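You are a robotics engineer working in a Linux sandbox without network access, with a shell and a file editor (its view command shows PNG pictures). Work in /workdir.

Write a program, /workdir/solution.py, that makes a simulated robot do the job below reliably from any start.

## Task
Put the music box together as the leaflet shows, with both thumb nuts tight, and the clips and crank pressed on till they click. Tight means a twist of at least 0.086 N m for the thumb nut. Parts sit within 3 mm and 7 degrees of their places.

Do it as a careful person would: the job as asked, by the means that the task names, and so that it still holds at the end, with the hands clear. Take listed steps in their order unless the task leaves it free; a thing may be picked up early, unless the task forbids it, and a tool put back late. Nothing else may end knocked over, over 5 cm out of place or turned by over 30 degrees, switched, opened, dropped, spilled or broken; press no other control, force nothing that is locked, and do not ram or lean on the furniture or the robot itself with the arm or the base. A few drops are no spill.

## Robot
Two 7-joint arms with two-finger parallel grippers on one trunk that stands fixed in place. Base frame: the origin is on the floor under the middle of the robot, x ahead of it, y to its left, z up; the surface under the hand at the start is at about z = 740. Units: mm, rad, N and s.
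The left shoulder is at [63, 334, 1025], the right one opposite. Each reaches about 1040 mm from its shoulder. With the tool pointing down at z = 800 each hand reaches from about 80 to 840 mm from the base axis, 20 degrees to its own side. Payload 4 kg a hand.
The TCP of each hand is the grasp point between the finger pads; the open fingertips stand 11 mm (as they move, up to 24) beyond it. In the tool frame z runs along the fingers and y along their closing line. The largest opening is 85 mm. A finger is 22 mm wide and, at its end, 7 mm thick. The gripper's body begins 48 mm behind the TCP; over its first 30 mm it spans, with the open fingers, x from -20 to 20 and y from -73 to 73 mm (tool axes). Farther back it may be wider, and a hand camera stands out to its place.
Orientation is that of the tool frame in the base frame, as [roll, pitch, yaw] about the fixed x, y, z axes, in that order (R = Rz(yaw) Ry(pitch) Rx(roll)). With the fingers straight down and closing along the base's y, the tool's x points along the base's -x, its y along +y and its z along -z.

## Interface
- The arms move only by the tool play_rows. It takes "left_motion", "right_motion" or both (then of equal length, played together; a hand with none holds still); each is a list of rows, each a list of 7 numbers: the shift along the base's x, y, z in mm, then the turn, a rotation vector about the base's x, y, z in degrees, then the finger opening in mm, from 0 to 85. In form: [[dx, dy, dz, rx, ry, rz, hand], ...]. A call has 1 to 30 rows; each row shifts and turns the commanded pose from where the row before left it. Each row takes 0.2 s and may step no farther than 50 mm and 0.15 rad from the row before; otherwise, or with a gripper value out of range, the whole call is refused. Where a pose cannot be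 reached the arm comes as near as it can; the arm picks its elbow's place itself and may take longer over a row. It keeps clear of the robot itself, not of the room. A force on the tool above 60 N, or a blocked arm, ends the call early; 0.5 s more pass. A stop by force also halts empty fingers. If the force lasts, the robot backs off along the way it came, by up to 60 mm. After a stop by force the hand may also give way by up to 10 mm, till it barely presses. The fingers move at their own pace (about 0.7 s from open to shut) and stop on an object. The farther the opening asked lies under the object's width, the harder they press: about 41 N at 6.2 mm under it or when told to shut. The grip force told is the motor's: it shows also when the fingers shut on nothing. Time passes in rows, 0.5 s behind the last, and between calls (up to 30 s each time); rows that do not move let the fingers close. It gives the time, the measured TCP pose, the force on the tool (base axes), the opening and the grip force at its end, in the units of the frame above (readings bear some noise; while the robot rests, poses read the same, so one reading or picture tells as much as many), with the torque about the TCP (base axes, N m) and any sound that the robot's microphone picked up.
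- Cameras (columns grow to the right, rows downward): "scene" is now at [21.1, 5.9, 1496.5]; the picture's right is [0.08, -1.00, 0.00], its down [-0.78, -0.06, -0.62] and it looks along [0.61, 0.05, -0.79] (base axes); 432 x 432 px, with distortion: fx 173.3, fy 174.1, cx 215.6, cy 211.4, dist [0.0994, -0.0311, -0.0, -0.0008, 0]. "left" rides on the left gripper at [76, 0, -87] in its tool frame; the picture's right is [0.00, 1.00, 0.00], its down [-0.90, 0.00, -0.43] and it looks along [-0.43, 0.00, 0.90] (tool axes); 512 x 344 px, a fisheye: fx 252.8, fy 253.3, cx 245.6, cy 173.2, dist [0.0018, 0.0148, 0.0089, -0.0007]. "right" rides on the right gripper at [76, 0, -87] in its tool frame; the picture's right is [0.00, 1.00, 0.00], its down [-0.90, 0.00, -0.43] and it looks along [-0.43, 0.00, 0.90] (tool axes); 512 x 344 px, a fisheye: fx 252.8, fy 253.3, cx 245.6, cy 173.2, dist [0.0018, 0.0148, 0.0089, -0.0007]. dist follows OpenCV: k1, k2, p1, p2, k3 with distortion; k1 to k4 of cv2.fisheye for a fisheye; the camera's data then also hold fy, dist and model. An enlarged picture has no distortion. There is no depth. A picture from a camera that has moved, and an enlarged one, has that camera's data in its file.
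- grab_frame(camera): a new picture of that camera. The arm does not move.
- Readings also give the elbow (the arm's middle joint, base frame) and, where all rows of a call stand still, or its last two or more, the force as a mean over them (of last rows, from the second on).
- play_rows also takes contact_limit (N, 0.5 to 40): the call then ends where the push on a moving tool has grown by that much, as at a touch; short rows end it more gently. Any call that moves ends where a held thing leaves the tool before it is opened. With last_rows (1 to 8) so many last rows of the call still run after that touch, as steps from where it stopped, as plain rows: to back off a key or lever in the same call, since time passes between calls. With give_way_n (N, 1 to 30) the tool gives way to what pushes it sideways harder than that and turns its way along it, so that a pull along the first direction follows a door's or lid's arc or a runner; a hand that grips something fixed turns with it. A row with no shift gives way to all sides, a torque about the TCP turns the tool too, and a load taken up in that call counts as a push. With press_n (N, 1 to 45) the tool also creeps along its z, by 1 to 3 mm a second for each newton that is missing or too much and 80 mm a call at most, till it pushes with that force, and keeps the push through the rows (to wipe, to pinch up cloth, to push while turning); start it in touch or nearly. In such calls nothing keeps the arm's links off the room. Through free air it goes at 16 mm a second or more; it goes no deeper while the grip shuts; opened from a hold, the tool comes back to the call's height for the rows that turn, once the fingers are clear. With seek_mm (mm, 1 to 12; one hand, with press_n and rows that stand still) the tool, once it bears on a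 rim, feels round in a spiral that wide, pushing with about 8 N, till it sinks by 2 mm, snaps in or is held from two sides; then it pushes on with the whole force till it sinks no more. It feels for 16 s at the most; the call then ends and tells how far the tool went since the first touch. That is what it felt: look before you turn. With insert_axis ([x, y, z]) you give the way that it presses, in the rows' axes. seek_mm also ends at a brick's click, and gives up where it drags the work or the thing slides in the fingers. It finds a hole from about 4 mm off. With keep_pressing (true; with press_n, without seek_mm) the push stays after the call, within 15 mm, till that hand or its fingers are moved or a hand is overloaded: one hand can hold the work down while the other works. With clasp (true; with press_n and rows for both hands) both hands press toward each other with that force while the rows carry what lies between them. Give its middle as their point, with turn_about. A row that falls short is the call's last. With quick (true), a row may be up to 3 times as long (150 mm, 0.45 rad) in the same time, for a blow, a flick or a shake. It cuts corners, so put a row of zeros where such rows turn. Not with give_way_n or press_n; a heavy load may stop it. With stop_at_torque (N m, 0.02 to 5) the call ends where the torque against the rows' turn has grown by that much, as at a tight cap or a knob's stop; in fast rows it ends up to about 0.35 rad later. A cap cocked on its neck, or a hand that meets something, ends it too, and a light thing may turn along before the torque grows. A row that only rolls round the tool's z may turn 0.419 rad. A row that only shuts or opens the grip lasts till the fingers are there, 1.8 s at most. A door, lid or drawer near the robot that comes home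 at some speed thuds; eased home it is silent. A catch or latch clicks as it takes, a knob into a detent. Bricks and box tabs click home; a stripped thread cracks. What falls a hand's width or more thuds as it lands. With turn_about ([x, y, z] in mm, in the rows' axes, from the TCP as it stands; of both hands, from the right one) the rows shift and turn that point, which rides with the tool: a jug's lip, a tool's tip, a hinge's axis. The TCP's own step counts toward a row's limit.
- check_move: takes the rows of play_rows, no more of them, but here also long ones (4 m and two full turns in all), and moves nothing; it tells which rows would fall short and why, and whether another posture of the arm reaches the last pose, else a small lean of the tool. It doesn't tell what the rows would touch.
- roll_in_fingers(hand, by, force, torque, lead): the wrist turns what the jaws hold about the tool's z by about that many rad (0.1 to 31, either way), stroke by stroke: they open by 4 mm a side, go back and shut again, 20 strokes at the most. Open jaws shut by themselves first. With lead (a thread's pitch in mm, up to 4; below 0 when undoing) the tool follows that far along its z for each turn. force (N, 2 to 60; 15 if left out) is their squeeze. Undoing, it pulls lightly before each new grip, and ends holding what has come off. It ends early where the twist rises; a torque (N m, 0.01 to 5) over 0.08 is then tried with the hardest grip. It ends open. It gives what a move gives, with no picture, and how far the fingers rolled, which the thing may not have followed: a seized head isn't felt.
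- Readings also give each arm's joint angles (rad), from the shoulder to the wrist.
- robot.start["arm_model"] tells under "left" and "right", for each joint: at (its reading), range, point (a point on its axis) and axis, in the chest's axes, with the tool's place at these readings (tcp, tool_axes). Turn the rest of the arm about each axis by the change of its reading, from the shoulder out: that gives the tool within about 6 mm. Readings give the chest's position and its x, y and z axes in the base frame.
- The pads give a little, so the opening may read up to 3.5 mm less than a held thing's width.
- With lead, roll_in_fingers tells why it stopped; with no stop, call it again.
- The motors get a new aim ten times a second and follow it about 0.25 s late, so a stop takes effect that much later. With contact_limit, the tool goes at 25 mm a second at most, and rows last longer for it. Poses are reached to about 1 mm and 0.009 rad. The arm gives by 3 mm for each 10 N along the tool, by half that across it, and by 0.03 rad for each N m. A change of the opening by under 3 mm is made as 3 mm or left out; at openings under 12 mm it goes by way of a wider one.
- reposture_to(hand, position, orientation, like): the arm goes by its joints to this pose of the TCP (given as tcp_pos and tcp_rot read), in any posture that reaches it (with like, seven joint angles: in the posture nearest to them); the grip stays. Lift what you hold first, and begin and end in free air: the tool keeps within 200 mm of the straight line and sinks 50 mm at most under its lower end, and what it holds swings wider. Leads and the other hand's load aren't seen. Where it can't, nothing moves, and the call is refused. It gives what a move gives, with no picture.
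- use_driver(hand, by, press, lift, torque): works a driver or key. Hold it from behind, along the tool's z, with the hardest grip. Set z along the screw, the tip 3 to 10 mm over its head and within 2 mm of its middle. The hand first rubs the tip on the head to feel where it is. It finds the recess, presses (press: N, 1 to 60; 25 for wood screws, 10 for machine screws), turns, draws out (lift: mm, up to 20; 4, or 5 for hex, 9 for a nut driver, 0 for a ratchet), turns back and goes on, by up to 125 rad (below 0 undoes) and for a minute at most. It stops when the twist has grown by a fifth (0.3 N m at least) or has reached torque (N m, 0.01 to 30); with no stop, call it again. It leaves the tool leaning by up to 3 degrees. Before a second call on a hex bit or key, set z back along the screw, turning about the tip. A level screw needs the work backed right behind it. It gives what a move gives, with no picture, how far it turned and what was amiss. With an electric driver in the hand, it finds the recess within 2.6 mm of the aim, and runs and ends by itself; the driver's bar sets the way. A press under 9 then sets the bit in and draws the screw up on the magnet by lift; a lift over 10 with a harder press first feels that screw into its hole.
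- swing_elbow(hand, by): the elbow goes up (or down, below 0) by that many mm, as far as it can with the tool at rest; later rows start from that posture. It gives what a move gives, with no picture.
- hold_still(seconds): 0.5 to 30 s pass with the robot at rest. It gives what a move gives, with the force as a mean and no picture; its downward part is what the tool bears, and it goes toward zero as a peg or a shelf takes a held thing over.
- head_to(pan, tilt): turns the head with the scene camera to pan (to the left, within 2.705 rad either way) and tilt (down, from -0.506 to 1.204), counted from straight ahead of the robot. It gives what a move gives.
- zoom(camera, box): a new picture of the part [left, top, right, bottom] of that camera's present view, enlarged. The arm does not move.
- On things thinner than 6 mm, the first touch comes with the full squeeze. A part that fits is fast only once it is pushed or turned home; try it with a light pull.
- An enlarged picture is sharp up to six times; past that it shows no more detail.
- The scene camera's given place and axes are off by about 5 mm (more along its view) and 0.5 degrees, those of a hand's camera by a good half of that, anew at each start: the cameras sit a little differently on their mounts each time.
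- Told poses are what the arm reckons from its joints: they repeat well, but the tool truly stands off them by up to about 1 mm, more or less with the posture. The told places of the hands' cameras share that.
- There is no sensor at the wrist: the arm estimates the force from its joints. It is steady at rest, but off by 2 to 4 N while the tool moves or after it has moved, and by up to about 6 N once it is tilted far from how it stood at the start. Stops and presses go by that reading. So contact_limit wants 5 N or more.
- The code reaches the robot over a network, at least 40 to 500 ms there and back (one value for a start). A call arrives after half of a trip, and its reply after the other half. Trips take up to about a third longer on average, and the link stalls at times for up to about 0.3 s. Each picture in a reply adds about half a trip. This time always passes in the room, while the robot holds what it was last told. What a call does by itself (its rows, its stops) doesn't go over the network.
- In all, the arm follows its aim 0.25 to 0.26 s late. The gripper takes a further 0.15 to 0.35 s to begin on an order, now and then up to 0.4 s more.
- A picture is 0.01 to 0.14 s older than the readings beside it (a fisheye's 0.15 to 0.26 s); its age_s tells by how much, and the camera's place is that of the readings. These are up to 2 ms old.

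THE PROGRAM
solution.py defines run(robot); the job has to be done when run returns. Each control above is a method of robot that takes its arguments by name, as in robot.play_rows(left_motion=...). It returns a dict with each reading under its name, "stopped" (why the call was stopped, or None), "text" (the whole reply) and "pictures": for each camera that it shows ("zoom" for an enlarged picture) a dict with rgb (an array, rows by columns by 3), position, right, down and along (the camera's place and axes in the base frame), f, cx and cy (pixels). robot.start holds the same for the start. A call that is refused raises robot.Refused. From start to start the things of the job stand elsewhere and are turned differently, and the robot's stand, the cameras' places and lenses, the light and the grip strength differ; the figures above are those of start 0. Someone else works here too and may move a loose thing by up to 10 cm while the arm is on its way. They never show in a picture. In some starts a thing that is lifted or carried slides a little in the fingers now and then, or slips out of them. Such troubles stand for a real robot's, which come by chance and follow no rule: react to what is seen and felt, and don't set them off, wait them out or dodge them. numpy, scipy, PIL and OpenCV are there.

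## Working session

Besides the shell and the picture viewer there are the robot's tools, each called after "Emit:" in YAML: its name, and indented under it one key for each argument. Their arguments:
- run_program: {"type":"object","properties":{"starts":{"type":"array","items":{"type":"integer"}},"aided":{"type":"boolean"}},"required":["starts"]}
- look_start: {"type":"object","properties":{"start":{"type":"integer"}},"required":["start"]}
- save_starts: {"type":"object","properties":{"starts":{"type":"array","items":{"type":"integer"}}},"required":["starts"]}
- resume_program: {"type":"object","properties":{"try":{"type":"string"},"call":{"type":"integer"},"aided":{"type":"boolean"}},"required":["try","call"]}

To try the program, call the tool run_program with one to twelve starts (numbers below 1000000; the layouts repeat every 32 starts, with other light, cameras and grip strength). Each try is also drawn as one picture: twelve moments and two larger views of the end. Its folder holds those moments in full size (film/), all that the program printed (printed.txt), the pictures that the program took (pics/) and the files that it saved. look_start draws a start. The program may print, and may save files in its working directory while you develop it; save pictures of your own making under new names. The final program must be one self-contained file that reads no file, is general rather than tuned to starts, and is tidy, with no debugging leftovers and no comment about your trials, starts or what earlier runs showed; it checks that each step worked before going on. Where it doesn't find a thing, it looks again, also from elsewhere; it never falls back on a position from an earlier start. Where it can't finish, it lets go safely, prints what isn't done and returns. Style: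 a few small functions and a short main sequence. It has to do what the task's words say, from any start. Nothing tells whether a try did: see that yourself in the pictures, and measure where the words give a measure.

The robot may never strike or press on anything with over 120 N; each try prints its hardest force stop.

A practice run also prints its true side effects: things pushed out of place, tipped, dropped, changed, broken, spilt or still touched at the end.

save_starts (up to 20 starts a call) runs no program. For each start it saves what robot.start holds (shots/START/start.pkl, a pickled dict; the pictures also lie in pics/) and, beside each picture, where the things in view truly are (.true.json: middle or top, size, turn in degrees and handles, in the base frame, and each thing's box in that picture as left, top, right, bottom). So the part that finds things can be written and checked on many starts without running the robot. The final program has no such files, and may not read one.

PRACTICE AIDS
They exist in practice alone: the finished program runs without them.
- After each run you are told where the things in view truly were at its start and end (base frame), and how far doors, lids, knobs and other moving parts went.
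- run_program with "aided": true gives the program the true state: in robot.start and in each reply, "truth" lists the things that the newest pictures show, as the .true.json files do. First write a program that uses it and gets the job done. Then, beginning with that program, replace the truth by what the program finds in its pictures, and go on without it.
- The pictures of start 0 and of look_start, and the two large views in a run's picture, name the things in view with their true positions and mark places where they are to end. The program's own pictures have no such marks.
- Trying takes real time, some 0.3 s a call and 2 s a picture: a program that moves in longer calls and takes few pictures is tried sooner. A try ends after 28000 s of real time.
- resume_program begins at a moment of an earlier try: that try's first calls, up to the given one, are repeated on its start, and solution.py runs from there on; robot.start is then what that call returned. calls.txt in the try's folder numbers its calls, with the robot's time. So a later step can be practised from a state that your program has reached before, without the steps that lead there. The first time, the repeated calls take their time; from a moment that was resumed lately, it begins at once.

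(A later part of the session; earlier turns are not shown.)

```bash
cd /workdir && cat src/40_arms.py src/50_planning.py
```

```text
# ---------------------------------------------------------------- the robot (poses in the kit's frame)

class Trouble(Exception):
    """A step did not work out."""


class Blocked(Trouble):
    """A hand has met something where the way seemed free."""


class Stuck(Trouble):
    """A part neither goes home nor can be taken away again."""


class Link:
    """The robot, with its latest readings."""

    def __init__(self, robot):
        self.robot, self.readings, self.clicked, self.popped = robot, dict(robot.start), False, False

    def call(self, name, **arguments):
        try:
            reply = getattr(self.robot, name)(**arguments)
        except self.robot.Refused as refusal:
            raise Trouble(f'{name} was refused: {refusal}') from None
        self.readings.update(reply)
        self.clicked |= any(sound in str(reply.get('heard')) for sound in ('snap', 'click'))
        self.popped |= 'pop' in str(reply.get('heard'))
        return reply


class Camera:
    def __init__(self, link, name):
        self.link, self.name, self.lens = link, name, link.robot.start['pictures'][name]
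        self.base = frame(-MAT_Z * Z)   # where the robot stands, as this camera sees the kit
        self.error = frame()            # how the camera sits off its told place
        self.mat = None                 # the mat's tone under this camera's colour cast; the first picture has to show it

    def zoom(self, offset, half):
        """An enlarged picture; its offset from the lens's axis and its half width count in focal lengths."""
        half = np.clip(self.lens['f'] * half, 39, 168)
        centre = (self.lens['cx'], self.lens['cy']) + self.lens['f'] * offset
        centre = np.clip(centre, half, self.lens['rgb'].shape[1::-1] - half)
        reply = self.link.call('zoom', camera=self.name, box=np.r_[centre - half, centre + half].round().astype(int).tolist())
        if self.mat is None:
            self.mat = bluest_tone(reply['pictures']['zoom']['rgb'])
        view = View(reply['pictures']['zoom'], self.mat)
        view.pose = self.base @ view.pose @ self.error
        return view


class Arm(Camera):
    def __init__(self, link, name):
        super().__init__(link, name)
        model = link.readings['arm_model'][name]
        points, axes = np.array(model['point']), np.array(model['axis'])
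        limbs = np.diff([*points[1::2], model['tcp']], axis=0)
        self.shoulder, self.lengths = points[1] + link.readings['chest position'], norm(limbs)
        self.stretch = self.lengths[:2].sum() - 10     # how far from the shoulder the wrist is taken
        self.outward, self.signs = int(np.sign(self.shoulder[1])), np.ones(7)
        self.signs[::2] = np.sign(dot(axes[::2], np.array([Z, *limbs])))
        self.mount = inv(self.pose) @ self.base @ View(self.lens).pose
        self.gap = OPEN
        self.shunned = []   # the poses in which the hand has been blocked in this step

    def read(self, name):
        return self.link.readings[f'{self.name}_{name}']

    @property
    def pose(self):
        return self.base @ frame(self.read('tcp_pos'), Rotation.from_euler('xyz', self.read('tcp_rot')).as_matrix())

    @property
    def force(self):
        return self.base[:3, :3] @ self.read('force')

    @property
    def home(self):
        return self.base @ frame((330, 560 * self.outward, MAT_Z + 290)) @ turn(X, 180)

    def posture(self, tools):
        """Near enough the joint angles for tool poses, with the elbow up; and where the wrist then is."""
        upper, fore, hand = self.lengths
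        tools = inv(self.base) @ tools
        along = tools[..., :3, 2]
        wrist = tools[..., :3, 3] - hand * along - self.shoulder
        span, toward = norm(wrist)[..., None], unit(wrist)
        ahead = np.clip((upper ** 2 - fore ** 2 + span ** 2) / (2 * span * upper), -0.9999, 0.9999)
        first = ahead * toward + np.sqrt(1 - ahead ** 2) * unit(Z - toward[..., 2:] * toward)
        second = unit(wrist - upper * first)
        hinges = np.cross(Z, first), np.cross(first, second), np.cross(second, along)
        joints = [angle_about(Z, Y, hinges[0]), np.radians(between(Z, first)),
                  angle_about(first, *hinges[:2]), np.radians(between(first, second)),
                  angle_about(second, *hinges[1:]), np.radians(between(second, along)),
                  angle_about(along, hinges[2], -tools[..., :3, 1])]
        return np.stack(joints, -1) * self.signs, wrist + self.shoulder

    def strain(self, tools):
        """How awkward tool poses are for this arm; endless where they are out of its reach, even when eased."""
        joints, wrist = self.posture(tools)
        joints, span = np.abs(joints), norm(wrist - self.shoulder)
        return (4.5 * beyond(span - self.stretch, -60, 40) + 12 * beyond(span - self.stretch, 0, 40) + beyond(span, 360, 275)
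                + beyond(joints[..., 4], 1.3, 2.5) + beyond(joints[..., 5], 1.6, 1.96) + beyond(joints[..., 5], 0.7, 0.2)
                + beyond(joints[..., 6], 1.8, 2.8)
                + beyond(wrist[..., 0], 300, 190) + beyond(-self.outward * wrist[..., 1], 0, 320))

    def eased(self, tools):
        """Tool poses, leant a little about the fingertips where they would stretch the arm too far."""
        reach = (self.posture(tools)[1] - self.shoulder) @ self.base[:3, :3].T
        lean = np.clip((norm(reach) - self.stretch) / (self.lengths[2] + 20), 0, 0.15)
        turns = lean[..., None] * unit(np.cross(tools[..., :3, 2], reach))
        return nudged(tools, np.concatenate([turns, 0 * turns], -1), apply(tools, 20 * Z))

    def rows(self, poses, pace):
        rows, poses = [], inv(self.base) @ np.array(poses)
        for a, b in zip(poses, poses[1:]):
            twist = twist_between(a, b, a[:3, 3])
            count = int(max(norm(twist[3:]) / pace, norm(twist[:3]) / 0.145)) + 1
            rows += [np.r_[twist[3:] / count, np.degrees(twist[:3]) / count, self.gap].tolist()] * count
        return rows

    def play(self, *poses, pace=35, pause=0, **options):
        """Goes through poses in straight lines, at so many mm a row, and then stands for some rows."""
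        rows = self.rows([self.pose, *map(self.eased, poses)], pace) + [[0.0] * 6 + [self.gap]] * pause
        for start in range(0, len(rows), 30):
            reply = self.link.call('play_rows', **{f'{self.name}_motion': rows[start:start + 30]}, **options)
            if reply['stopped'] or 'out of reach' in reply['text']:
                break
        return reply

    def glide(self, *poses, pace=35):
        """Goes through poses in free air. If it falls short, as after a push, it takes up the way from where it is."""
        poses = np.array(poses)
        for _ in range(5):
            stopped = self.play(*poses, pace=pace, pause=1)['stopped']
            if stopped:
                raise (Trouble if 'left the tool' in stopped else Blocked)(f'the {self.name} arm was {stopped}')
            aims = self.eased(poses)
            shifts, turns = (aims - self.pose)[:, :3, 3], apart(aims, self.pose)
            if norm(shifts[-1]) < 2.5 and turns[-1] < 1.5:
                return
            if dot(self.force, unit(shifts[-1])) < -15:
                raise Blocked(f'something is in the way of the {self.name} hand')
            poses = poses[min(np.argmin(norm(shifts) + 4 * turns) + 1, len(poses) - 1):]
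        raise Trouble(f'the {self.name} arm does not get there')

    def feel(self, tool, limit=7):
        """Goes slowly toward a pose till something is in the way; tells by how much it falls short."""
        for _ in range(4):
            before = self.pose
            if not self.play(tool, pace=2.5, pause=2, contact_limit=limit)['stopped'] or norm((before - self.pose)[:3, 3]) < 1.2:
                break
        return norm((self.eased(tool) - self.pose)[:3, 3])

    def press(self, direction, force, wipe=None, **options):
        """Pushes with a force, standing still or wiping sideways by some way; tells why it was stopped, if it was."""
        way, pause = ([], 7) if wipe is None else ([frame(wipe) @ self.pose], 2)
        axis = (direction @ self.base[:3, :3]).tolist()
        return self.play(*way, pace=0.6, pause=pause, press_n=force, insert_axis=axis, **options)['stopped']

    def raise_elbow(self):
        sag = self.shoulder[2] + self.lengths[0] * np.cos(self.posture(self.pose)[0][1]) - self.read('elbow')[2]
        if sag > 30:
            self.link.call('swing_elbow', hand=self.name, by=float(sag))

    def set_gap(self, gap):
        gap = float(np.clip(gap, 0, OPEN))
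        if gap != self.gap:
            self.gap = gap
            self.play(pause=3)

    def go_home(self):
        home = inv(self.base) @ self.home
        self.link.call('reposture_to', hand=self.name, position=home[:3, 3].tolist(), like=self.posture(self.home)[0].tolist(),
                       orientation=Rotation.from_matrix(home[:3, :3]).as_euler('xyz').tolist())

    def picture(self, point, radius):
        """An enlarged picture of a ball of space."""
        sight, gap = apply(inv(self.pose @ self.mount), point), self.read('finger_gap')
        view = self.zoom(np.radians(between(sight, Z)) * unit(sight[:2]), np.arctan(radius / norm(sight)))
        view.tool = view.pose @ inv(self.mount)
        view.screens = [(Shape(fingers(gap, tip_of(gap)) + BODY[:1]), view.tool, 0.7)]
        return view

    def calibrate(self):
        """Finds how the camera truly sits, from where it sees the open fingers; tells whether that worked."""
        view = self.picture(self.pose[:3, 3], 70)
        view.screens = [(Shape(mirrored((-12, 50, -60), (9, 70, 6), 1, 'black')), view.tool, 0)]
        tool, score = match(pads(self.read('finger_gap')), view.tool, [view], (0.3, 0.3, 0.3, 3.5, 3.5, 3.5), fine=0.5)
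        if score > 0.62:
            self.error, self.mount = self.error @ inv(self.mount) @ inv(tool) @ view.pose, inv(tool) @ view.pose
        return score > 0.62


# ---------------------------------------------------------------- planning

PLAY = 3.5      # room between each open finger and the part
DETOUR = 1.5    # the cost of setting a part down on its way


class Terrain:
    """How high things stand over each square millimetre of the table."""
    CORNER, SIZE = np.array([-350, -650]), np.array([800, 1300])

    def __init__(self, things):
        top = np.full(self.SIZE, -8, np.float32)
        points = np.vstack([apply(pose, shape.cloud) for shape, pose in things])
        np.maximum.at(top, self.cells(points), points[:, 2])
        self.tops = {0: cv2.morphologyEx(top, cv2.MORPH_CLOSE, np.ones((9, 9)))}

    def cells(self, points):
        return tuple(np.moveaxis(np.clip(points[..., :2] - self.CORNER + 0.5, 0, self.SIZE - 1).astype(int), -1, 0))

    def room(self, poses, points, margin):
        """For each pose, the least height of some points over what stands within a margin of them."""
        if poses.ndim > 2 and len(poses) > 200:
            return np.concatenate([self.room(half, points, margin) for half in np.array_split(poses, 2)])
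        if margin not in self.tops:
            self.tops[margin] = cv2.dilate(self.tops[0], cv2.getStructuringElement(cv2.MORPH_ELLIPSE, (2 * margin + 1,) * 2))
        points = apply(poses, points)
        return (points[..., 2] - self.tops[margin][self.cells(points)]).min(-1)

    def crowding(self, tools, width, play):
        """How near the hand, open by some play round a width, comes to things on its way down to poses; endless if it hits."""
        cost = np.zeros(len(tools))
        for points, margin, least in zip(hand_points(width, play), (1, 4, 12), (0.8, 2, 8)):
            left = cost < np.inf
            cost[left] += 0.5 * beyond(self.room(tools[left], points, margin), 3 * least, least)
            cost[left] += 0.3 * (self.room(tools[left], points, 2 * margin + 2) < 0)
        return cost

    def effort(self, arm, tools, width, play=PLAY):
        """How hard it is for an arm to come down to tool poses; endless where it can't."""
        cost = beyond(between(-tools[..., :3, 2], Z), 0, 68) + 1.5 * beyond(np.abs(tools[..., 2, 1]), 0, 0.75)
        for pose in arm.shunned:
            cost += 2 * (norm((tools - pose)[..., :2, 3]) < 60) * (1 + (apart(tools, pose) < 25))
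        for height in (0, 50):
            cost[cost < np.inf] += arm.strain(raised(tools[cost < np.inf], height)) / 2
        cost[cost < np.inf] += self.crowding(tools[cost < np.inf], width, play)
        return cost


@cache
def grasps_of(kind):
    """The ways to hold a kind of part: the tool's poses in its frame, the widths, and how poorly each one holds."""
    found, cloud = [], Shape(kind.shape.solids, 1.2).cloud
    choices = range(0, 360, 15), range(-9, 10, 3), (-2.5, -1, 1, 3, 5, 7.5, 11, 15)
    pitch, aside, deep = np.array(list(itertools.product(*choices))).T
    for middle, line, width in ((np.array(m), line, w) for m, lines, w in kind.pinches for line in lines):
        pinch, tip = frame(middle) @ tipping(Y, line), tip_of(width)
        tools = turn(Y, pitch) @ frame(np.outer(aside, X) + np.outer(deep - tip, Z))
        points = apply(inv(pinch), cloud)
        *faces, proud = (apply(inv(tools), points[chosen][::chosen.sum() // 300 + 1]) for chosen in (
            *(np.abs(points[:, 1] - side * width / 2) < 0.5 for side in (1, -1)), np.abs(points[:, 1]) > width / 2 + 0.8))
        free = ~((np.abs(proud[..., 0]) < 12.5) & (proud[..., 2] < tip + 1.5)).any(1)
        depths = [np.where(np.abs(face[free, :, 0]) < 10, tip - face[free, :, 2], 0) for face in faces]
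        held = np.array([(np.abs(depth - 19) < 18).sum(1) for depth in depths])
        share = (held / held.max(1, keepdims=True, initial=1)).min(0)
        cost = 2.2 * beyond(share, 1, 0.1) + 1.5 * beyond(depths[0].max(1), 17, 0) + 0.03 * np.abs(aside[free])
        found += [(pinch @ tool, width, c) for tool, c in zip(tools[free], cost) if c < np.inf]
    return tuple(map(np.array, zip(*found)))


def efforts(arms, terrain, kind, pose, chosen=True):
    """The effort of holding a part at a pose: for each of its twins, each arm and each of the chosen grasps."""
    grasps, widths, _ = grasps_of(kind)
    cost = np.full((len(kind.twins), len(arms), len(grasps)), np.inf)
    for (i, arm), width in itertools.product(enumerate(arms), set(widths)):
        these = chosen & (widths == width)
        cost[:, i, these] = terrain.effort(arm, (pose @ kind.twins)[:, None] @ grasps[these], width)
    return cost


def rests_for(kind, terrain, pose):
    """Poses in which a part can be set down, on the freest places along the mat: as it usually lies, or as it does now."""
    room = np.minimum(cv2.distanceTransform(np.uint8(np.abs(terrain.tops[0]) < 1), cv2.DIST_L2, 5), kind.shape.radius + 50)
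    cells = np.argwhere(room > 0.8 * kind.shape.radius + 8)
    places, room = cells + terrain.CORNER, room[tuple(cells.T)]
    places = {tuple(places[np.argmax(room - norm(places - (-120, y)) / 3)]) for y in range(-280, 281, 140)}
    poses, usual = [], between((pose @ kind.twins)[:, None, 2, :3], np.array(kind.rests)).min() < 25
    for up in kind.rests if usual else [*kind.rests, pose[2, :3]]:
        upright = kind.axis is not None and abs(dot(kind.axis, up)) > 0.99
        poses += [frame((*place, 0)) @ spin @ resting(kind.shape, up) for place in places for spin in spins(1 if upright else 8)]
    return np.array(poses)


@dataclass
class Move:
    """A way to take a part somewhere."""
    cost: float
    arm: Arm
    grasp: np.ndarray   # the tool's pose in the part's frame
    width: float
    end: np.ndarray     # the part's pose at the end
    last: bool          # whether that is its goal


def plan(arms, terrain, kind, start, goals, onward):
    """The best next move of a part, given the cost of bringing it to each goal with each arm and grasp.

    Where no grasp serves both ends well, the part first goes to a rest, to be taken anew by either hand.
    """
    grasps, widths, poorness = grasps_of(kind)
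    start = raised(start, np.clip(-terrain.room(start, kind.shape.cloud, 0), 0, 2))
    ends, taking = list(goals), efforts(arms, terrain, kind, start) + poorness
    if taking.min() + onward.min() + DETOUR < (taking + onward.min(0)).min():
        useful = (np.minimum(taking.min(0), onward.min(0)).min(0) < np.inf) | (RANDOM.random(len(grasps)) < 0.15)
        rests = list(rests_for(kind, terrain, start))
        leaving, retaking = (np.array([efforts(arms, terrain, kind, raised(rest, drop), useful).min(0) for rest in rests])
                             for drop in (3, 0))
        ends, leaving = ends + rests, np.minimum(leaving + 1, retaking)
        for _ in range(3):
            from_rests = (retaking + poorness + onward.min(0)).min((1, 2), keepdims=True)
            onward = np.concatenate([onward[:len(goals)], leaving + DETOUR + from_rests])
    cost = taking + onward.min(0)
    twin, side, index = np.unravel_index(np.argmin(cost), cost.shape)
    arm, grasp, end = arms[side], kind.twins[twin] @ grasps[index], np.argmin(onward[:, side, index])
    poses = ends[end] @ kind.twins
    pose = poses[np.argmin(terrain.effort(arm, raised(poses, 3) @ grasp, widths[index]))]
    return Move(cost.min(), arm, grasp, widths[index], pose, end < len(goals))


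def backed(tool, distance):
    """The tool drawn back from a part: as nearly upward as the pads can slide."""
    return frame(distance * unit(Z - tool[2, 1] * tool[:3, 1])) @ tool


def touches(point, direction):
    """Tool poses in which the shut fingers' tips push on a point in a direction."""
    leans = turn(Y, np.arange(-75, 76, 15))
    contacts = np.outer(np.sign(leans[:, 2, 0].round(3)), 11 * X) + tip_of(0) * Z
    return (frame(point) @ tipping(Z, direction) @ spins(12)[:, None] @ leans @ frame(-contacts)).reshape(-1, 4, 4)


def straight(arm, start, end):
    """Poses on the straight line between two, turning the way round that the wrist allows."""
    lean = tipping(start[:3, 2], end[:3, 2])
    roll = np.degrees(angle_about(end[:3, 2], (lean @ start)[:3, 0], end[:3, 0]))
    twist, ways = np.r_[rotvec(lean), (end - start)[:3, 3]], []
    for angle in (roll, roll - np.copysign(360, roll)):
        shares = np.linspace(0, 1, int(max(norm(twist[3:]) / 34, np.hypot(angle, apart(lean, frame())) / 8)) + 2)
        ways.append(nudged(start, shares[:, None] * twist, start[:3, 3]) @ turn(Z, shares * angle))
    return min(ways, key=lambda way: np.abs(np.unwrap(arm.posture(way)[0][:, 6])).max())


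def route(arm, terrain, end, load=()):
    """A way for the hand, and the points of its load, up, across and down to a pose."""
    start, points = arm.pose, np.vstack([*hand_points(round(arm.read('finger_gap'), -1), 3), *load])
    halfway = straight(arm, start, end)
    halfway = halfway[len(halfway) // 2]
    upright = frame(halfway[:3, 3], (tipping(halfway[:3, 2], -Z) @ halfway)[:3, :3])
    options = []
    for stops in ([], [upright], *([frame(back * X) @ pose for pose in poses]
                                   for back in (80, -80, -160) for poses in ([upright], [start, end], [start, upright, end]))):
        poses = [start, *stops, end]
        way = np.concatenate([straight(arm, a, b) for a, b in zip(poses, poses[1:])])
        lift = np.maximum(20 - terrain.room(way, points, 20), 0)
        steps = np.maximum(np.abs(np.subtract.outer(*[np.arange(len(way))] * 2)) - 2, 0)
        way = raised(way, (lift - 12 * steps).max(1))
        strain = np.minimum(arm.strain(way), 30)
        options.append((strain.max() + strain.mean() + lift.max() / 100 + len(way) / 15, [*way, end]))
    return min(options, key=lambda option: option[0])[1]


def viewpoint(arm, terrain, screens, point, distance, shunned=(), facing=O):
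    """A tool pose from which, and from a little to either side of which, the hand's camera sees a point or a face."""
    bearing, slant = np.array(list(itertools.product(range(0, 360, 45), (12, 24, 36)))).T
    cameras = frame(point) @ turn(Z, bearing) @ turn(Y, slant) @ frame(distance * Z)
    tools, eyes = cameras[:, None] @ spins(18) @ turn(X, 172) @ inv(arm.mount), cameras[:, :3, 3]
    around = point + 12 * np.array([X, Y, -X, -Y]) + 6 * Z
    poorness = 3 * np.array([screened(screens, around, eye).mean() for eye in eyes]) + np.abs(slant - 24) / 30
    squarely = unit(eyes - point) @ facing
    poorness += sum(2 * (norm(eyes - eye) < 120) for eye in shunned) - 2 * squarely - 8 * np.abs(squarely)
    cost = sum(terrain.effort(arm, tools @ frame(side * Y + 25 * Z), OPEN, 0) for side in (-STEREO, STEREO))
    cost += apart(tools, arm.pose) / 200 + poorness[:, None]
    if cost.min() == np.inf:
        raise Trouble('no camera can be brought over the place')
    return tools[np.unravel_index(np.argmin(cost), cost.shape)]
```

```bash
cd /workdir && head -60 src/10_geometry.py; ls runs | tail -14; for s in 119 122 126; do echo == $s; grep -n "TROUBLE" runs/050_start$s/log.txt | head; done; cat m_ins.py | head -60
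```

```text
"""Puts the music box together as its leaflet shows.

Every part is described as a few solids. Poses come from fitting these solids to enlarged camera pictures;
grasps are planned so that the hand is clear both where a part lies and where it goes. Lengths are in mm.
"""
import copy
import itertools
from contextlib import contextmanager, nullcontext, suppress
from dataclasses import dataclass
from functools import cache, cached_property, partial

import cv2
import numpy as np
from scipy.spatial.transform import Rotation

# ---------------------------------------------------------------- poses (4 x 4 matrices)

O = np.zeros(3)
X, Y, Z = AXES = np.eye(3)
RANDOM = np.random.default_rng(0)
inv = np.linalg.inv


def norm(v):
    return np.linalg.norm(v, axis=-1)


def unit(v):
    return v / np.maximum(norm(v), 1e-9)[..., None]


def dot(a, b):
    return (a * b).sum(-1)


def frame(place=O, axes=AXES):
    pose = np.zeros((*np.broadcast_shapes(np.shape(place)[:-1], np.shape(axes)[:-2]), 4, 4))
    pose[..., :3, :3], pose[..., :3, 3], pose[..., 3, 3] = axes, place, 1
    return pose


def turn(axis, degrees):
    return frame(axes=Rotation.from_rotvec(unit(np.asarray(axis, float)) * np.radians(degrees)[..., None]).as_matrix())


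def apply(pose, points):
    """Points moved by a pose, or by each of many poses."""
    if np.ndim(points) == 1:
        return pose[..., :3, :3] @ points + pose[..., :3, 3]
    return points @ pose[..., :3, :3].swapaxes(-1, -2) + pose[..., None, :3, 3]


def rotvec(pose):
    return Rotation.from_matrix(pose[..., :3, :3]).as_rotvec()


def between(a, b):
    """The angle between two directions, in degrees."""
    return np.degrees(np.arccos(np.clip(dot(unit(a), unit(b)), -1, 1)))

049_start153
049_start99
050_start108
050_start117
050_start118
050_start119
050_start122
050_start124
050_start125
050_start126
050_start127
050_start128
050_start129
050_start130
== 119
177:TROUBLE the bearing clip is not in its seat
234:TROUBLE the bearing clip is not in its seat
254:TROUBLE the bearing clip is no longer where it was
== 122
169:TROUBLE the bearing clip is not in its seat
228:TROUBLE the bearing clip does not go in
429:TROUBLE the thumb nut is not in the fingers
513:TROUBLE the right arm was stopped in row 17 (right hand): the held thing left the tool; the commanded pose is now the measured one
588:TROUBLE the crank is not in the fingers
== 126
191:TROUBLE the bearing clip is not in its seat
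362:TROUBLE the thumb nut is no longer where it was
import re,glob,sys,numpy as np
num=lambda s:np.array(s.split(),float)
name,ax=sys.argv[1],int(sys.argv[2])
for f in sorted(glob.glob('runs/*/log.txt')):
    if int(f[5:8])<int(sys.argv[3]): continue
    for s in [s for s in open(f).read().split('===== ') if s.startswith('fill '+name)]:
        line=f[14:].split('/')[0]; last={}
        for l in s.split('\n'):
            if l.startswith('PLAN'): line+=' |'+re.search(r'cost \S+ (\w)',l)[1]+'/'.join(re.search(r'tilts (\d+) (\d+)',l).groups())+('' if 'last=True' in l else 'rest')
            if l.startswith('TROUBLE'): line+=' T:'+l[-14:].replace(' ','_')
            m=re.match(r'(\d+) ([lr]) (\w+) n(\d+) d\[(.*?)\] -> \[(.*?)\] F\[(.*?)\] g([\d.]+)/(\d+)',l)
            if not m: continue
            p,d=num(m[6]),num(m[5]); sg=-1 if ax==2 else 1; pr=re.search(r"press_n': (\d+)",l)
            if m[2] in last:
                if float(m[8])>2 and int(m[9])>10 and re.search("'contact_limit': (7|16)",l) and d[ax]*sg>3: line+=' %s%.0f%s'%('c'*(': 16' in l),(p-last[m[2]])[ax]*sg,'*'*('stopped' in l))
                elif pr and pr[1] not in('40','4'): line+=' %s%s:%.0f%s'%('s' if 'seek' in l else 'p',pr[1],(p-last[m[2]])[ax]*sg,'B'*('blocked' in l))
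            if 'heard' in l: line+='!'+re.search(r"heard': '(\w+)",l)[1][:2]
            last[m[2]]=p
        print(line,end='; ')
print()
```

```bash
cd /workdir && sed -n 135,260p runs/050_start119/log.txt | cut -c1-200
```

```text
140 l play n2 d[  1.56  -0.1  -16.38] -> [-142.61 -106.9    55.63] F[0.7 0.2 2.1] g47.6/0 dj0.38  
141 l play n14 d[ -0.45  -0.09 -29.78] -> [-142.94 -106.63   25.53] F[1.  0.2 2.3] g47.6/0 dj0.48 {'contact_limit': 7} 
142 l play n3 d[0. 0. 0.] -> [-142.94 -106.63   25.73] F[ 0.9 -0.2  2.4] g33.5/40 dj0.48  
143 l play n15 d[-0.   -0.04 30.  ] -> [-142.77 -106.41   55.53] F[ 0.5 -0.2 -0.6] g33.5/40 dj0.38 {'contact_limit': 15} 
  d36 match clip 0.91 at [-136.44 -107.02   36.8 ] moved [-0.85  0.46  1.37] [ 0.55  6.5  -0.06]
145 l play n21 d[178.7  156.53  64.92] -> [ 18.41  68.8  121.03] F[ 0.1 -1.1  0.7] g33.5/40 dj0.43  
  d37 match clip 0.90 at [ 18.33  50.59 113.62] moved [-0.02  0.19 -0.32] [ 0.16 -0.28  0.1 ]
  d38 match case 0.84 at [-0.95  0.71 42.56] moved [-0.64  0.66  0.06] [-0.1   0.    0.02]
148 l play n4 d[ -1.24   0.52 -17.32] -> [ 16.79  68.92 103.63] F[-0.6 -0.9  1.1] g33.5/40 dj0.45  
  d39 match clip 0.93 at [16.75 50.85 95.93] moved [-0.01  0.09 -0.09] [ 0.72 -0.07 -0.2 ]
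  d40 match case 0.81 at [-1.17  0.57 42.51] moved [-0.22 -0.06  0.01] [-0.11  0.13 -0.13]
151 l play n3 d[ 0.37  0.2  -9.23] -> [17.19 68.96 94.13] F[-0.4 -0.2  3.6] g33.5/40 dj0.46  
  d41 match clip 0.89 at [17.55 47.23 87.68] moved [ 0.23 -3.72  0.5 ] [-1.24  0.25  2.07]
  d42 match case 0.80 at [-1.2   0.63 42.56] moved [0.07 0.14 0.06] [-0.04  0.11  0.06]
154 l play n2 d[0.77 3.73 0.36] -> [17.17 72.78 94.23] F[ 0.5 -0.3  2.2] g33.5/40 dj0.44  
155 l play n7 d[-0. -0. -9.] -> [17.43 73.12 85.13] F[0.4 0.1 3.1] g33.5/40 dj0.44 {'contact_limit': 7} 
156 l play n7 d[0. 0. 0.] -> [18.16 72.89 84.23] F[-5.3  3.2 16.5] g33.5/40 dj0.45 {'press_n': 16, 'insert_axis': [-1.1689037120577026e-12, -9.535090360880097e-14, -0.9999999999999994]} 
157 l play n7 d[0. 0. 0.] -> [18.26 72.91 83.93] F[-7.   4.6 24.1] g33.5/40 dj0.45 {'press_n': 24, 'insert_axis': [-1.1689037120577026e-12, -9.535090360880097e-14, -0.9999999999999994]} 
158 l play n7 d[0. 0. 0.] -> [18.19 72.7  84.63] F[ 0.2 -0.4  4.2] g33.5/40 dj0.44 {'press_n': 4, 'insert_axis': [-1.1689037120577026e-12, -9.535090360880097e-14, -0.9999999999999994]} 
159 l play n3 d[0. 0. 0.] -> [18.19 72.7  84.63] F[ 0.1 -0.3  2.9] g40.8/0 dj0.44  
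160 l play n15 d[ 0.15 -0.02 30.  ] -> [ 17.56  72.93 114.03] F[ 0.4 -1.3  0.5] g40.8/0 dj0.44 {'contact_limit': 15} 
161 l play n3 d[ 0.08 -0.01 15.74] -> [ 17.47  72.82 129.53] F[ 0.2 -0.5  0.8] g40.8/0 dj0.44  
162 l play n3 d[0. 0. 0.] -> [ 17.46  72.92 129.43] F[ 0.2 -0.5  0.7] g0.0/26 dj0.44  
163 l play n17 d[  1.23 -22.59  -4.81] -> [ 21.07  50.18 124.83] F[-0.1 -0.3  2.3] g0.0/26 dj0.18  
164 l play n10 d[  0.13   0.41 -18.71] -> [ 21.1   50.78 111.33] F[ 0.2 -0.8  4.9] g0.0/26 dj0.18 {'contact_limit': 7} {'stopped': 'stopped in row 10 (left hand): the force on the tool changed by as m
165 l play n5 d[ 0.03 -0.19 -5.21] -> [ 21.03  50.57 111.33] F[ 1.4 -0.3  3.7] g0.0/26 dj0.17 {'contact_limit': 7} {'stopped': 'stopped in row 5 (left hand): the force on the tool changed by as much a
166 l play n7 d[0. 0. 0.] -> [ 21.15  50.39 110.93] F[-5.5  3.1 20. ] g0.0/30 dj0.17 {'press_n': 20, 'insert_axis': [-1.1689037120577026e-12, -9.535090360880097e-14, -0.9999999999999994]} 
167 l play n7 d[0. 0. 0.] -> [ 21.44  50.42 110.53] F[-10.8   4.8  32.9] g0.0/30 dj0.17 {'press_n': 33, 'insert_axis': [-1.1689037120577026e-12, -9.535090360880097e-14, -0.9999999999999994]} 
168 l play n7 d[0. 0. 0.] -> [ 21.57  50.23 110.43] F[-15.9   7.3  44.8] g0.0/30 dj0.17 {'press_n': 45, 'insert_axis': [-1.1689037120577026e-12, -9.535090360880097e-14, -0.9999999999999994]} 
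169 l play n7 d[0. 0. 0.] -> [ 21.78  50.15 110.43] F[-15.9   7.2  44.8] g0.0/30 dj0.17 {'press_n': 45, 'insert_axis': [-1.1689037120577026e-12, -9.535090360880097e-14, -0.9999999999999994]} 
170 l play n8 d[-0.  -0.  -2.1] -> [ 21.89  50.06 110.43] F[-15.2   7.3  46.5] g0.0/30 dj0.17  
171 l play n7 d[0. 0. 0.] -> [ 21.59  50.94 111.03] F[1.1 0.9 4.2] g0.0/30 dj0.17 {'press_n': 4, 'insert_axis': [-1.1689037120577026e-12, -9.535090360880097e-14, -0.9999999999999994]} 
172 l play n5 d[ 0.  0. 20.] -> [ 21.38  50.11 130.03] F[ 1.4  0.6 -0.1] g0.0/26 dj0.17  
173 l play n7 d[-22.95  66.91  74.85] -> [ -9.11 114.96 204.73] F[ 1.2 -1.2  2.4] g0.0/26 dj0.33  
174 l play n3 d[0. 0. 0.] -> [ -9.1  114.86 204.43] F[ 1.3 -1.2  2.4] g85.2/0 dj0.33  
176 l play n6 d[-14.88 -82.3   13.97] -> [-14.86  31.13 219.03] F[ 1.1 -0.9  1.2] g85.2/0 dj0.31  
  d43 match case 0.79 at [ 0.15 -0.01 41.77] moved [ 1.43 -0.62 -0.73] [-0.12 -0.35  0.07]
  d44 match clip 0.86 at [18.58 53.15 76.8 ] moved [0.53 3.07 0.17] [ 0.36 -0.22 -1.37]
179 l play n9 d[26.37 50.69 -1.28] -> [  6.04  84.33 217.63] F[-0.4 -0.8  1.5] g85.2/0 dj0.34  
181 l play n6 d[-60.66 -56.73 -13.11] -> [-48.08  21.23 204.63] F[ 0.7 -1.   1.8] g85.2/0 dj0.33  
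  d45 match case 0.75 at [ 0.08  0.19 42.15] moved [-0.33  0.28 -0.35] [ 0.04 -0.05 -0.06]
  d46 match clip 0.88 at [18.46 53.39 75.54] moved [ 0.25  3.23 -1.34] [-0.27  1.22 -1.07]
TROUBLE the bearing clip is not in its seat
184 l play n15 d[-3.36 -3.16 29.64] -> [-51.05  18.08 233.93] F[ 1.4 -0.2 -2.2] g85.2/0 dj0.33 {'contact_limit': 15} 
185 l play n6 d[ 5.11  3.42 87.89] -> [-46.39  22.32 322.73] F[ 0.6 -0.5 -0.4] g85.2/0 dj0.41  
187 l play n6 d[-64.01 -51.84 -18.21] -> [-104.72  -36.22  304.13] F[2.7 0.3 1.9] g85.2/0 dj0.40  
  d47 match case 0.85 at [ 0.34 -0.02 41.94] moved [ 0.23 -0.23 -0.56] [ 0.09 -0.02  0.04]
189 l play n12 d[132.92 107.35 -88.19] -> [ 15.87  84.61 215.53] F[0.8 0.5 1.1] g85.2/0 dj0.78  
191 l swin n1 d[0 0 0] -> [ 15.84  84.81 215.33] F[0.6 0.2 0. ] g85.2/0 dj0.34 {'by': 31.6752471583427} 
192 l play n6 d[-68.86  36.54 -31.37] -> [-56.65 113.65 184.73] F[ 2.2 -1.   1.4] g85.2/0 dj0.39  
  d48 recognise clip 0.89 at [18.56 53.48 76.46] moved [0.1  0.09 0.93] [ 0.06  0.58 -0.3 ]
PLAN bearing clip cost 1.01 right w33.4 last=True from [19. 53. 76.] tilts 30 30 end [18. 50. 71.] cpu 0
194 l repo n1 d[0 0 0] -> [-409.14  513.24  290.53] F[ 2.  -0.1  2.7] g85.2/0 dj0.03  
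195 r play n3 d[0. 0. 0.] -> [-287.29 -599.94  289.86] F[ 1.6 -2.4 -1.5] g47.2/0 dj0.04  
196 r play n25 d[ 375.16  612.39 -160.39] -> [ 21.17  48.65 129.16] F[ 0.5 -2.2 -0.4] g47.2/0 dj0.53  
  d49 match clip 0.96 at [18.88 53.23 76.48] moved [ 0.32 -0.26  0.01] [-0.18 -0.25 -0.22]
198 r play n2 d[ -1.38   0.41 -14.66] -> [ 20.05  48.83 114.36] F[ 2.7 -2.6 -1. ] g47.2/0 dj0.53  
199 r play n14 d[ -1.06   0.22 -29.84] -> [18.78 48.49 84.66] F[ 0.2 -1.5 -0.2] g47.2/0 dj0.55 {'contact_limit': 7} 
200 r play n3 d[0. 0. 0.] -> [18.87 48.6  84.96] F[ 0.1 -1.5 -0.3] g33.5/39 dj0.55  
201 r play n15 d[ 0.92 -0.12 29.99] -> [ 20.03  49.03 114.26] F[ 0.4 -2.8 -0.3] g33.5/39 dj0.53 {'contact_limit': 15} 
  d50 match clip 0.97 at [ 20.09  51.72 103.46] moved [-0.2  -1.91 -2.13] [-12.95  -0.86   0.46]
203 r play n5 d[-1.77 -3.88  8.95] -> [ 18.58  44.75 123.26] F[-0.9 -4.4  0.5] g33.5/39 dj0.75  
  d51 match clip 0.94 at [ 18.64  49.67 113.27] moved [ 0.    0.   -0.11] [ 0.47 -0.4   0.28]
  d52 match case 0.95 at [ 0.92 -0.11 42.2 ] moved [ 0.56 -0.16 -0.3 ] [-0.01 -0.02 -0.01]
206 r swin n1 d[0 0 0] -> [ 18.36  44.93 123.16] F[-0.2 -3.3 -0.5] g33.5/40 dj0.29 {'by': 34.11771343859982} 
207 r play n4 d[  0.95  -0.14 -16.8 ] -> [ 19.56  44.96 107.26] F[ 2.7 -3.2 -0.5] g33.5/39 dj0.30  
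  d53 match clip 0.96 at [19.45 49.95 97.43] moved [-0.    0.02  0.09] [-0.13  0.07 -0.15]
  d54 match case 0.93 at [ 0.52  0.13 42.29] moved [-0.41  0.25 -0.21] [-0.02 -0.02 -0.02]
210 r play n3 d[ -0.64   0.22 -10.12] -> [18.74 45.07 96.66] F[ 2.9 -2.9 -0.3] g33.5/39 dj0.31  
  d55 match clip 0.96 at [18.78 49.98 87.25] moved [-0.   -0.01  0.02] [-0.16  0.09 -0.03]
  d56 match case 0.93 at [ 0.45  0.3  42.34] moved [-0.09  0.18 -0.16] [-0.02 -0.04  0.02]
213 r play n2 d[0.06 0.18 0.49] -> [18.74 45.07 96.86] F[ 3.1 -2.9  0. ] g33.5/39 dj0.31  
214 r play n7 d[-0.  0. -9.] -> [19.26 44.92 92.36] F[ 2.  -2.9  5.8] g33.5/38 dj0.31 {'contact_limit': 7} 
215 r play n3 d[ 0.  -0.   6.5] -> [18.97 44.79 94.76] F[ 2.8 -1.7 -0.1] g33.5/39 dj0.31  
216 r play n3 d[0.3 0.1 4.1] -> [19.28 44.73 99.06] F[ 1.3 -2.9 -1.6] g33.5/39 dj0.31  
  d57 match clip 0.97 at [19.22 49.93 89.07] moved [-0.    0.    0.02] [-0.01  0.07  0.01]
  d58 match case 0.94 at [ 0.5   0.   42.33] moved [ 0.02 -0.28 -0.17] [-0.03 -0.05  0.02]
219 r play n2 d[-1.05  0.36 -1.94] -> [17.93 46.09 96.16] F[ 1.  -2.7 -0.9] g33.5/40 dj0.31  
220 r play n7 d[-0.  0. -9.] -> [18.27 45.72 87.36] F[ 1.8 -3.5  0. ] g33.5/39 dj0.32 {'contact_limit': 7} 
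221 r play n7 d[0. 0. 0.] -> [19.17 46.73 84.76] F[-3.3 -6.5 16. ] g33.5/39 dj0.33 {'press_n': 16, 'insert_axis': [-9.582715274660031e-13, 2.727735427034434e-13, -1.0000000000000004]} 
222 r play n7 d[0. 0. 0.] -> [19.16 46.82 84.56] F[-7.6 -9.  23.1] g33.5/39 dj0.34 {'press_n': 24, 'insert_axis': [-9.582715274660031e-13, 2.727735427034434e-13, -1.0000000000000004]} 
223 r play n7 d[0. 0. 0.] -> [19.25 46.93 84.66] F[ 1.6 -2.9  3.5] g33.5/39 dj0.33 {'press_n': 4, 'insert_axis': [-9.582715274660031e-13, 2.727735427034434e-13, -1.0000000000000004]} 
224 r play n3 d[0. 0. 0.] -> [19.15 46.92 84.56] F[ 1.5 -3.6 -0.8] g40.4/0 dj0.33  
225 r play n14 d[ 0.65 -0.06 29.99] -> [ 19.63  45.27 110.26] F[ 0.9 -2.9  0.5] g40.4/0 dj0.31 {'contact_limit': 15} 
226 r play n4 d[ 0.71 -0.07 23.2 ] -> [ 20.12  46.32 133.46] F[ 1.2 -2.5 -0.3] g40.4/0 dj0.30  
227 r play n3 d[0. 0. 0.] -> [ 20.02  46.31 133.26] F[ 1.2 -2.5 -0.2] g0.0/29 dj0.30  
228 r play n12 d[ 2.93  5.52 -8.64] -> [ 21.8   51.23 124.26] F[ 1.7 -2.7  0.9] g0.0/28 dj0.34  
229 r play n10 d[  0.63   0.82 -18.14] -> [ 22.7   52.24 106.76] F[ 1.  -1.9  1.8] g0.0/28 dj0.34 {'contact_limit': 7} 
230 r play n5 d[ 0. -0. 20.] -> [ 23.03  51.97 126.46] F[ 1.6 -3.   0.2] g0.0/29 dj0.33  
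231 r play n8 d[-103.04   43.11   45.76] -> [-84.35  84.25 172.36] F[ 0.9 -1.9 -0.4] g0.0/29 dj1.07  
232 r play n3 d[0. 0. 0.] -> [-84.04  84.18 172.46] F[ 0.9 -1.7 -0.3] g85.2/0 dj1.07  
234 r swin n1 d[0 0 0] -> [-84.12  83.97 171.96] F[ 1.9 -2.3 -1.1] g85.2/0 dj0.37 {'by': 40.68911810691657} 
235 r play n6 d[  5.01 -83.84   6.14] -> [-69.88   1.32 177.46] F[ 0.2 -2.7  0.5] g85.2/0 dj0.43  
  d59 match case 0.84 at [ 0.55 -0.09 42.1 ] moved [ 0.02 -0.07 -0.4 ] [-0.11 -0.08 -0.2 ]
  d60 match clip 0.30 at [16.6  52.19 72.31] moved [-2.21  2.27 -4.42] [-5.25 -0.42  3.47]
238 r play n15 d[103.41  14.29  41.54] -> [ 30.63  26.24 219.96] F[ 0.6 -2.  -0.3] g85.2/0 dj0.01  
240 r play n6 d[-74.93 -25.91 -26.12] -> [-41.61  -7.1  194.56] F[ 1.4 -1.4  0.7] g85.2/0 dj0.02  
  d61 match case 0.87 at [ 0.68  0.69 42.14] moved [ 0.07  0.85 -0.36] [0.25 0.03 0.14]
  d62 match clip 0.44 at [20.74 49.57 81.43] moved [ 1.85 -0.95  4.4 ] [-8.61 -1.05 -1.19]
TROUBLE the bearing clip is not in its seat
243 r play n15 d[-8.61 -2.93 28.59] -> [-49.02 -10.21 222.36] F[ 1.4 -2.7 -1.8] g85.2/0 dj0.02 {'contact_limit': 15} 
244 r play n7 d[ 35.35 -45.09  97.83] -> [ -9.89 -52.26 321.06] F[ 0.  -1.1 -1.2] g85.2/0 dj0.02  
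246 r play n6 d[-58.67 -51.97 -27.42] -> [ -62.85 -109.57  293.06] F[ 1.1 -1.4 -0.2] g85.2/0 dj0.03  
  d63 match case 0.88 at [ 0.59  1.1  41.71] moved [-0.06  0.23 -0.79] [ 0.23 -0.02 -0.05]
248 r play n12 d[ 88.2  125.82 -75.3 ] -> [ 11.21  25.35 217.56] F[ 0.5 -2.1 -0.7] g85.2/0 dj0.33  
250 r play n6 d[-71.98  34.64 -24.96] -> [-63.54  51.69 192.86] F[ 2.2 -1.8  0. ] g85.2/0 dj0.37  
  d64 recognise clip 0.40 at [ 8.14 92.87 67.  ] moved [-10.74  42.35 -10.03] [32.07 13.49  4.16]
252 r play n30 d[-36.75 -39.33  36.05] -> [-97.12   7.74 228.06] F[ 1.5 -2.1 -0.8] g85.2/0 dj0.56  
253 r play n8 d[-7.6  -8.14  7.46] -> [-103.82   -1.94  234.96] F[ 1.8 -1.8 -1.7] g85.2/0 dj0.75  
254 r play n2 d[1.44 1.54 1.4 ] -> [-102.95   -0.74  236.06] F[ 1.9 -2.4 -2.5] g85.2/0 dj0.75  
256 r play n6 d[20.81 81.53  8.37] -> [-90.39  83.39 244.26] F[ 0.3 -1.6  0.1] g85.2/0 dj0.70  
258 r repo n1 d[0 0 0] -> [-287.   -600.72  290.66] F[ 1.5 -2.8 -0.3] g85.2/0 dj0.07  
259 l play n19 d[ 325.1  -383.2  -159.46] -> [-43.99 168.56 130.53] F[ 0.5 -0.1  2.9] g85.2/0 dj0.02  
261 l play n6 d[ 68.23 -46.79  17.71] -> [ 28.31 128.74 147.63] F[0.3 0.  1.5] g85.2/0 dj0.05  
  d65 recognise clip 0.86 at [ 12.18 135.11   7.04] moved [-3.12  0.25  3.02] [-2.44  0.83  0.69]
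PLAN bearing clip cost 2.46 left w33.4 last=True from [ 12. 135.   7.] tilts 32 60 end [19. 51. 71.] cpu 29
263 l play n3 d[0. 0. 0.] -> [ 28.41 128.75 148.63] F[ 0.7 -0.5  0.8] g47.2/0 dj0.05  
264 l play n21 d[-16.29  14.42 -75.9 ] -> [ 10.86 141.91  72.03] F[1.  0.3 2.7] g47.2/0 dj0.81  
  d66 match clip 0.09 at [  9.96 139.21   6.82] moved [-2.23  4.1  -0.22] [-0.79  3.2  -0.46]
TROUBLE the bearing clip is no longer where it was
266 l play n14 d[-0.17 -0.02 30.  ] -> [ 11.34 142.16 102.63] F[ 1.4  0.  -0.1] g47.2/0 dj0.78 {'contact_limit': 15} 
267 l swin n1 d[0 0 0] -> [ 11.15 142.04 102.43] F[ 0.8 -0.4  2.6] g47.2/0 dj0.30 {'by': 40.62503402592665} 
268 l play n10 d[-28.51 -40.69 206.48] -> [-13.38  97.99 308.93] F[1.1 0.3 1.7] g47.2/0 dj0.22  
269 l play n3 d[0. 0. 0.] -> [-13.38  97.99 308.93] F[1.1 0.4 1.8] g85.2/0 dj0.22  
271 l play n6 d[-81.77 -13.19  -8.55] -> [-93.26  76.11 300.63] F[1.6 0.3 1.2] g85.2/0 dj0.26  
  d67 match case 0.84 at [ 0.03  0.23 41.84] moved [-0.58 -1.04 -0.66] [-0.22 -0.22 -0.04]
```

```bash
cd /workdir && python3 m_ins.py bearing 2 49 | tr ';' '\n' | cut -c1-200
```

```text
108 |l30/60 9 p16:1 p24:1!sn
 108 |l13/15rest 19* 0* |l43/45rest 17* -0* |r30/60 9 p16:2 p24:0 p20:1 p33:1!sn
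 109 |l46/45 2* 2* 2* 3* 10 p16:0 p24:0 p20:1 p33:0 p45:1!sn
 109 |l6/15rest 19 |r28/60 2* 10 p16:1 p24:1!sn
 110 |l28/60 3* 9 p16:3 p24:0 p20:0 p33:0 p45:0 p45:-0 T:ot_in_its_seat |r15/15 8 p16:0 p24:0 p20:1 p33:0 p45:0 p45:-0 p20:1 p33:1!sn
 110 |l2/0rest 20 |r47/45 9 p16:1 p24:1!sn
 111 |l29/60 9 p16:1 p24:0 p20:0 p33:1!sn
 111 |l37/45 1* 9 p16:0 p24:0 p20:1 p33:0 p45:-1B p45:3 T:ot_in_its_seat |r39/45 9 p16:0 p24:0 p20:0 p33:1!sn
 112 |l44/45 8 p16:0 p24:0 p20:0 p33:1!sn
 112 |l1/0rest 18* -0* |r29/60 8 p16:2 p24:2!sn
 113 |l30/60 9 p16:2!sn
 113 |r31/60 9 p16:1 p24:1!sn
 115 |l31/60 9 p16:2 p24:1!sn
 115 |l13/15rest 19 |r47/45 2* 8 p16:2!sn
 116 |l29/60 9 p16:2 p24:1!sn
 116 |r21/0rest 20 |r34/60 2* 3* 2* 3* 2* 2* 3* T:does_not_go_in 23 |r31/60 4* 3* 8 p16:3 p24:0!sn
 120 |l27/60 9 p16:3!sn
 120 |l1/0rest 19 |r45/45 9 p16:1 p24:0 p20:1 p33:1!sn
 131 |l6/0rest 19 |l29/60 8 p16:1 p24:0 p20:1 p33:1!sn
 131 |r51/60 9 p16:1 p24:1!sn
 153 |l31/60 8 p16:1 p24:0 p20:1 p33:1!sn
 153 |l1/0rest 20 |l47/45 2* 9 p16:0 p24:1!sn
 99 |l7/0rest 20 |l39/60 9 p16:2!sn
 99 |r47/60 8 p16:0 p24:0 p20:1 p33:1!sn
 108 |l29/60 9 p16:1 p24:0 p20:0 p33:1!sn
 108 |l12/15rest 18 |l46/45rest 18* 0 |l45/45rest 19* |r15/15 T:r_where_it_was |r9/15 2* 1* 1* 1* 8 p16:1 p24:0 p20:1 p33:1!sn
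 117 |l31/60 T:r_where_it_was |l1/0rest 20* |l21/60 9 p16:2 p24:1!sn
 117 |l17/15rest 18* -0* |l44/45rest 19* -0* |r28/60 10 p16:2 p24:0!sn
 118 |l33/60 9 p16:2!sn
 118 |r30/60 9 p16:1 p24:2!sn
 119 |l14/15rest 22 |l34/60 9 p16:1 p24:0 p20:0 p33:0 p45:0 p45:-0 T:ot_in_its_seat |r30/30 4 9 p16:3 p24:0 T:ot_in_its_seat |l32/60 T:r_where_it_was |l15/15rest 19 |l30/60 9 p16:1 p24:0 p20:0 p33:1!s
 119 |l32/60rest 20 |r44/45 2* 2* 2* 2* 8 p16:1 p24:1!sn
 122 |l31/60 3* 2* 2* 9 p16:2 p24:0 p20:0 p33:0 p45:0 p45:-0 T:ot_in_its_seat |l1/0 2* 1* 1* 1* -0* 0* 1* T:does_not_go_in 17* -0* |l0/0 1* 8 p16:0 p24:1!sn
 122 |l2/0rest 19 |r47/45 9 p16:1 p24:1!sn
 124 |l30/60 9 p16:1 p24:1!sn
 124 |r46/45 2* 8 p16:1 p24:1!sn
 125 |l31/60 10 p16:1 p24:0 p20:0 p33:1!sn
 125 |l11/15rest 20 |r29/60 8 p16:2!sn
 126 |l32/60 2* 9 p16:0 p24:1!sn
 126 |r45/45 9 p16:2 p24:0 p20:1 p33:0 p45:0 p45:-0 T:ot_in_its_seat |r8/15 2* 9 p16:1!sn
 127 |l32/60 10 p16:1 p24:0 p20:0 p33:1!sn
 127 |r13/15rest 21 |r33/60 2* 9 p16:1 p24:1!sn
 128 |l44/45 9 p16:1 p24:1!sn
 128 |l13/15rest 21 |r32/60 9 p16:1 p24:1!sn
 129 |l2/0rest 20* |l32/60 10 p16:2!sn
 129 |r21/60 9 p16:0 p24:1!sn
 130 |l7/60 3* 2* 9 p16:2!sn
 130 |l45/45 9 p16:1 p24:1!sn
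 
```

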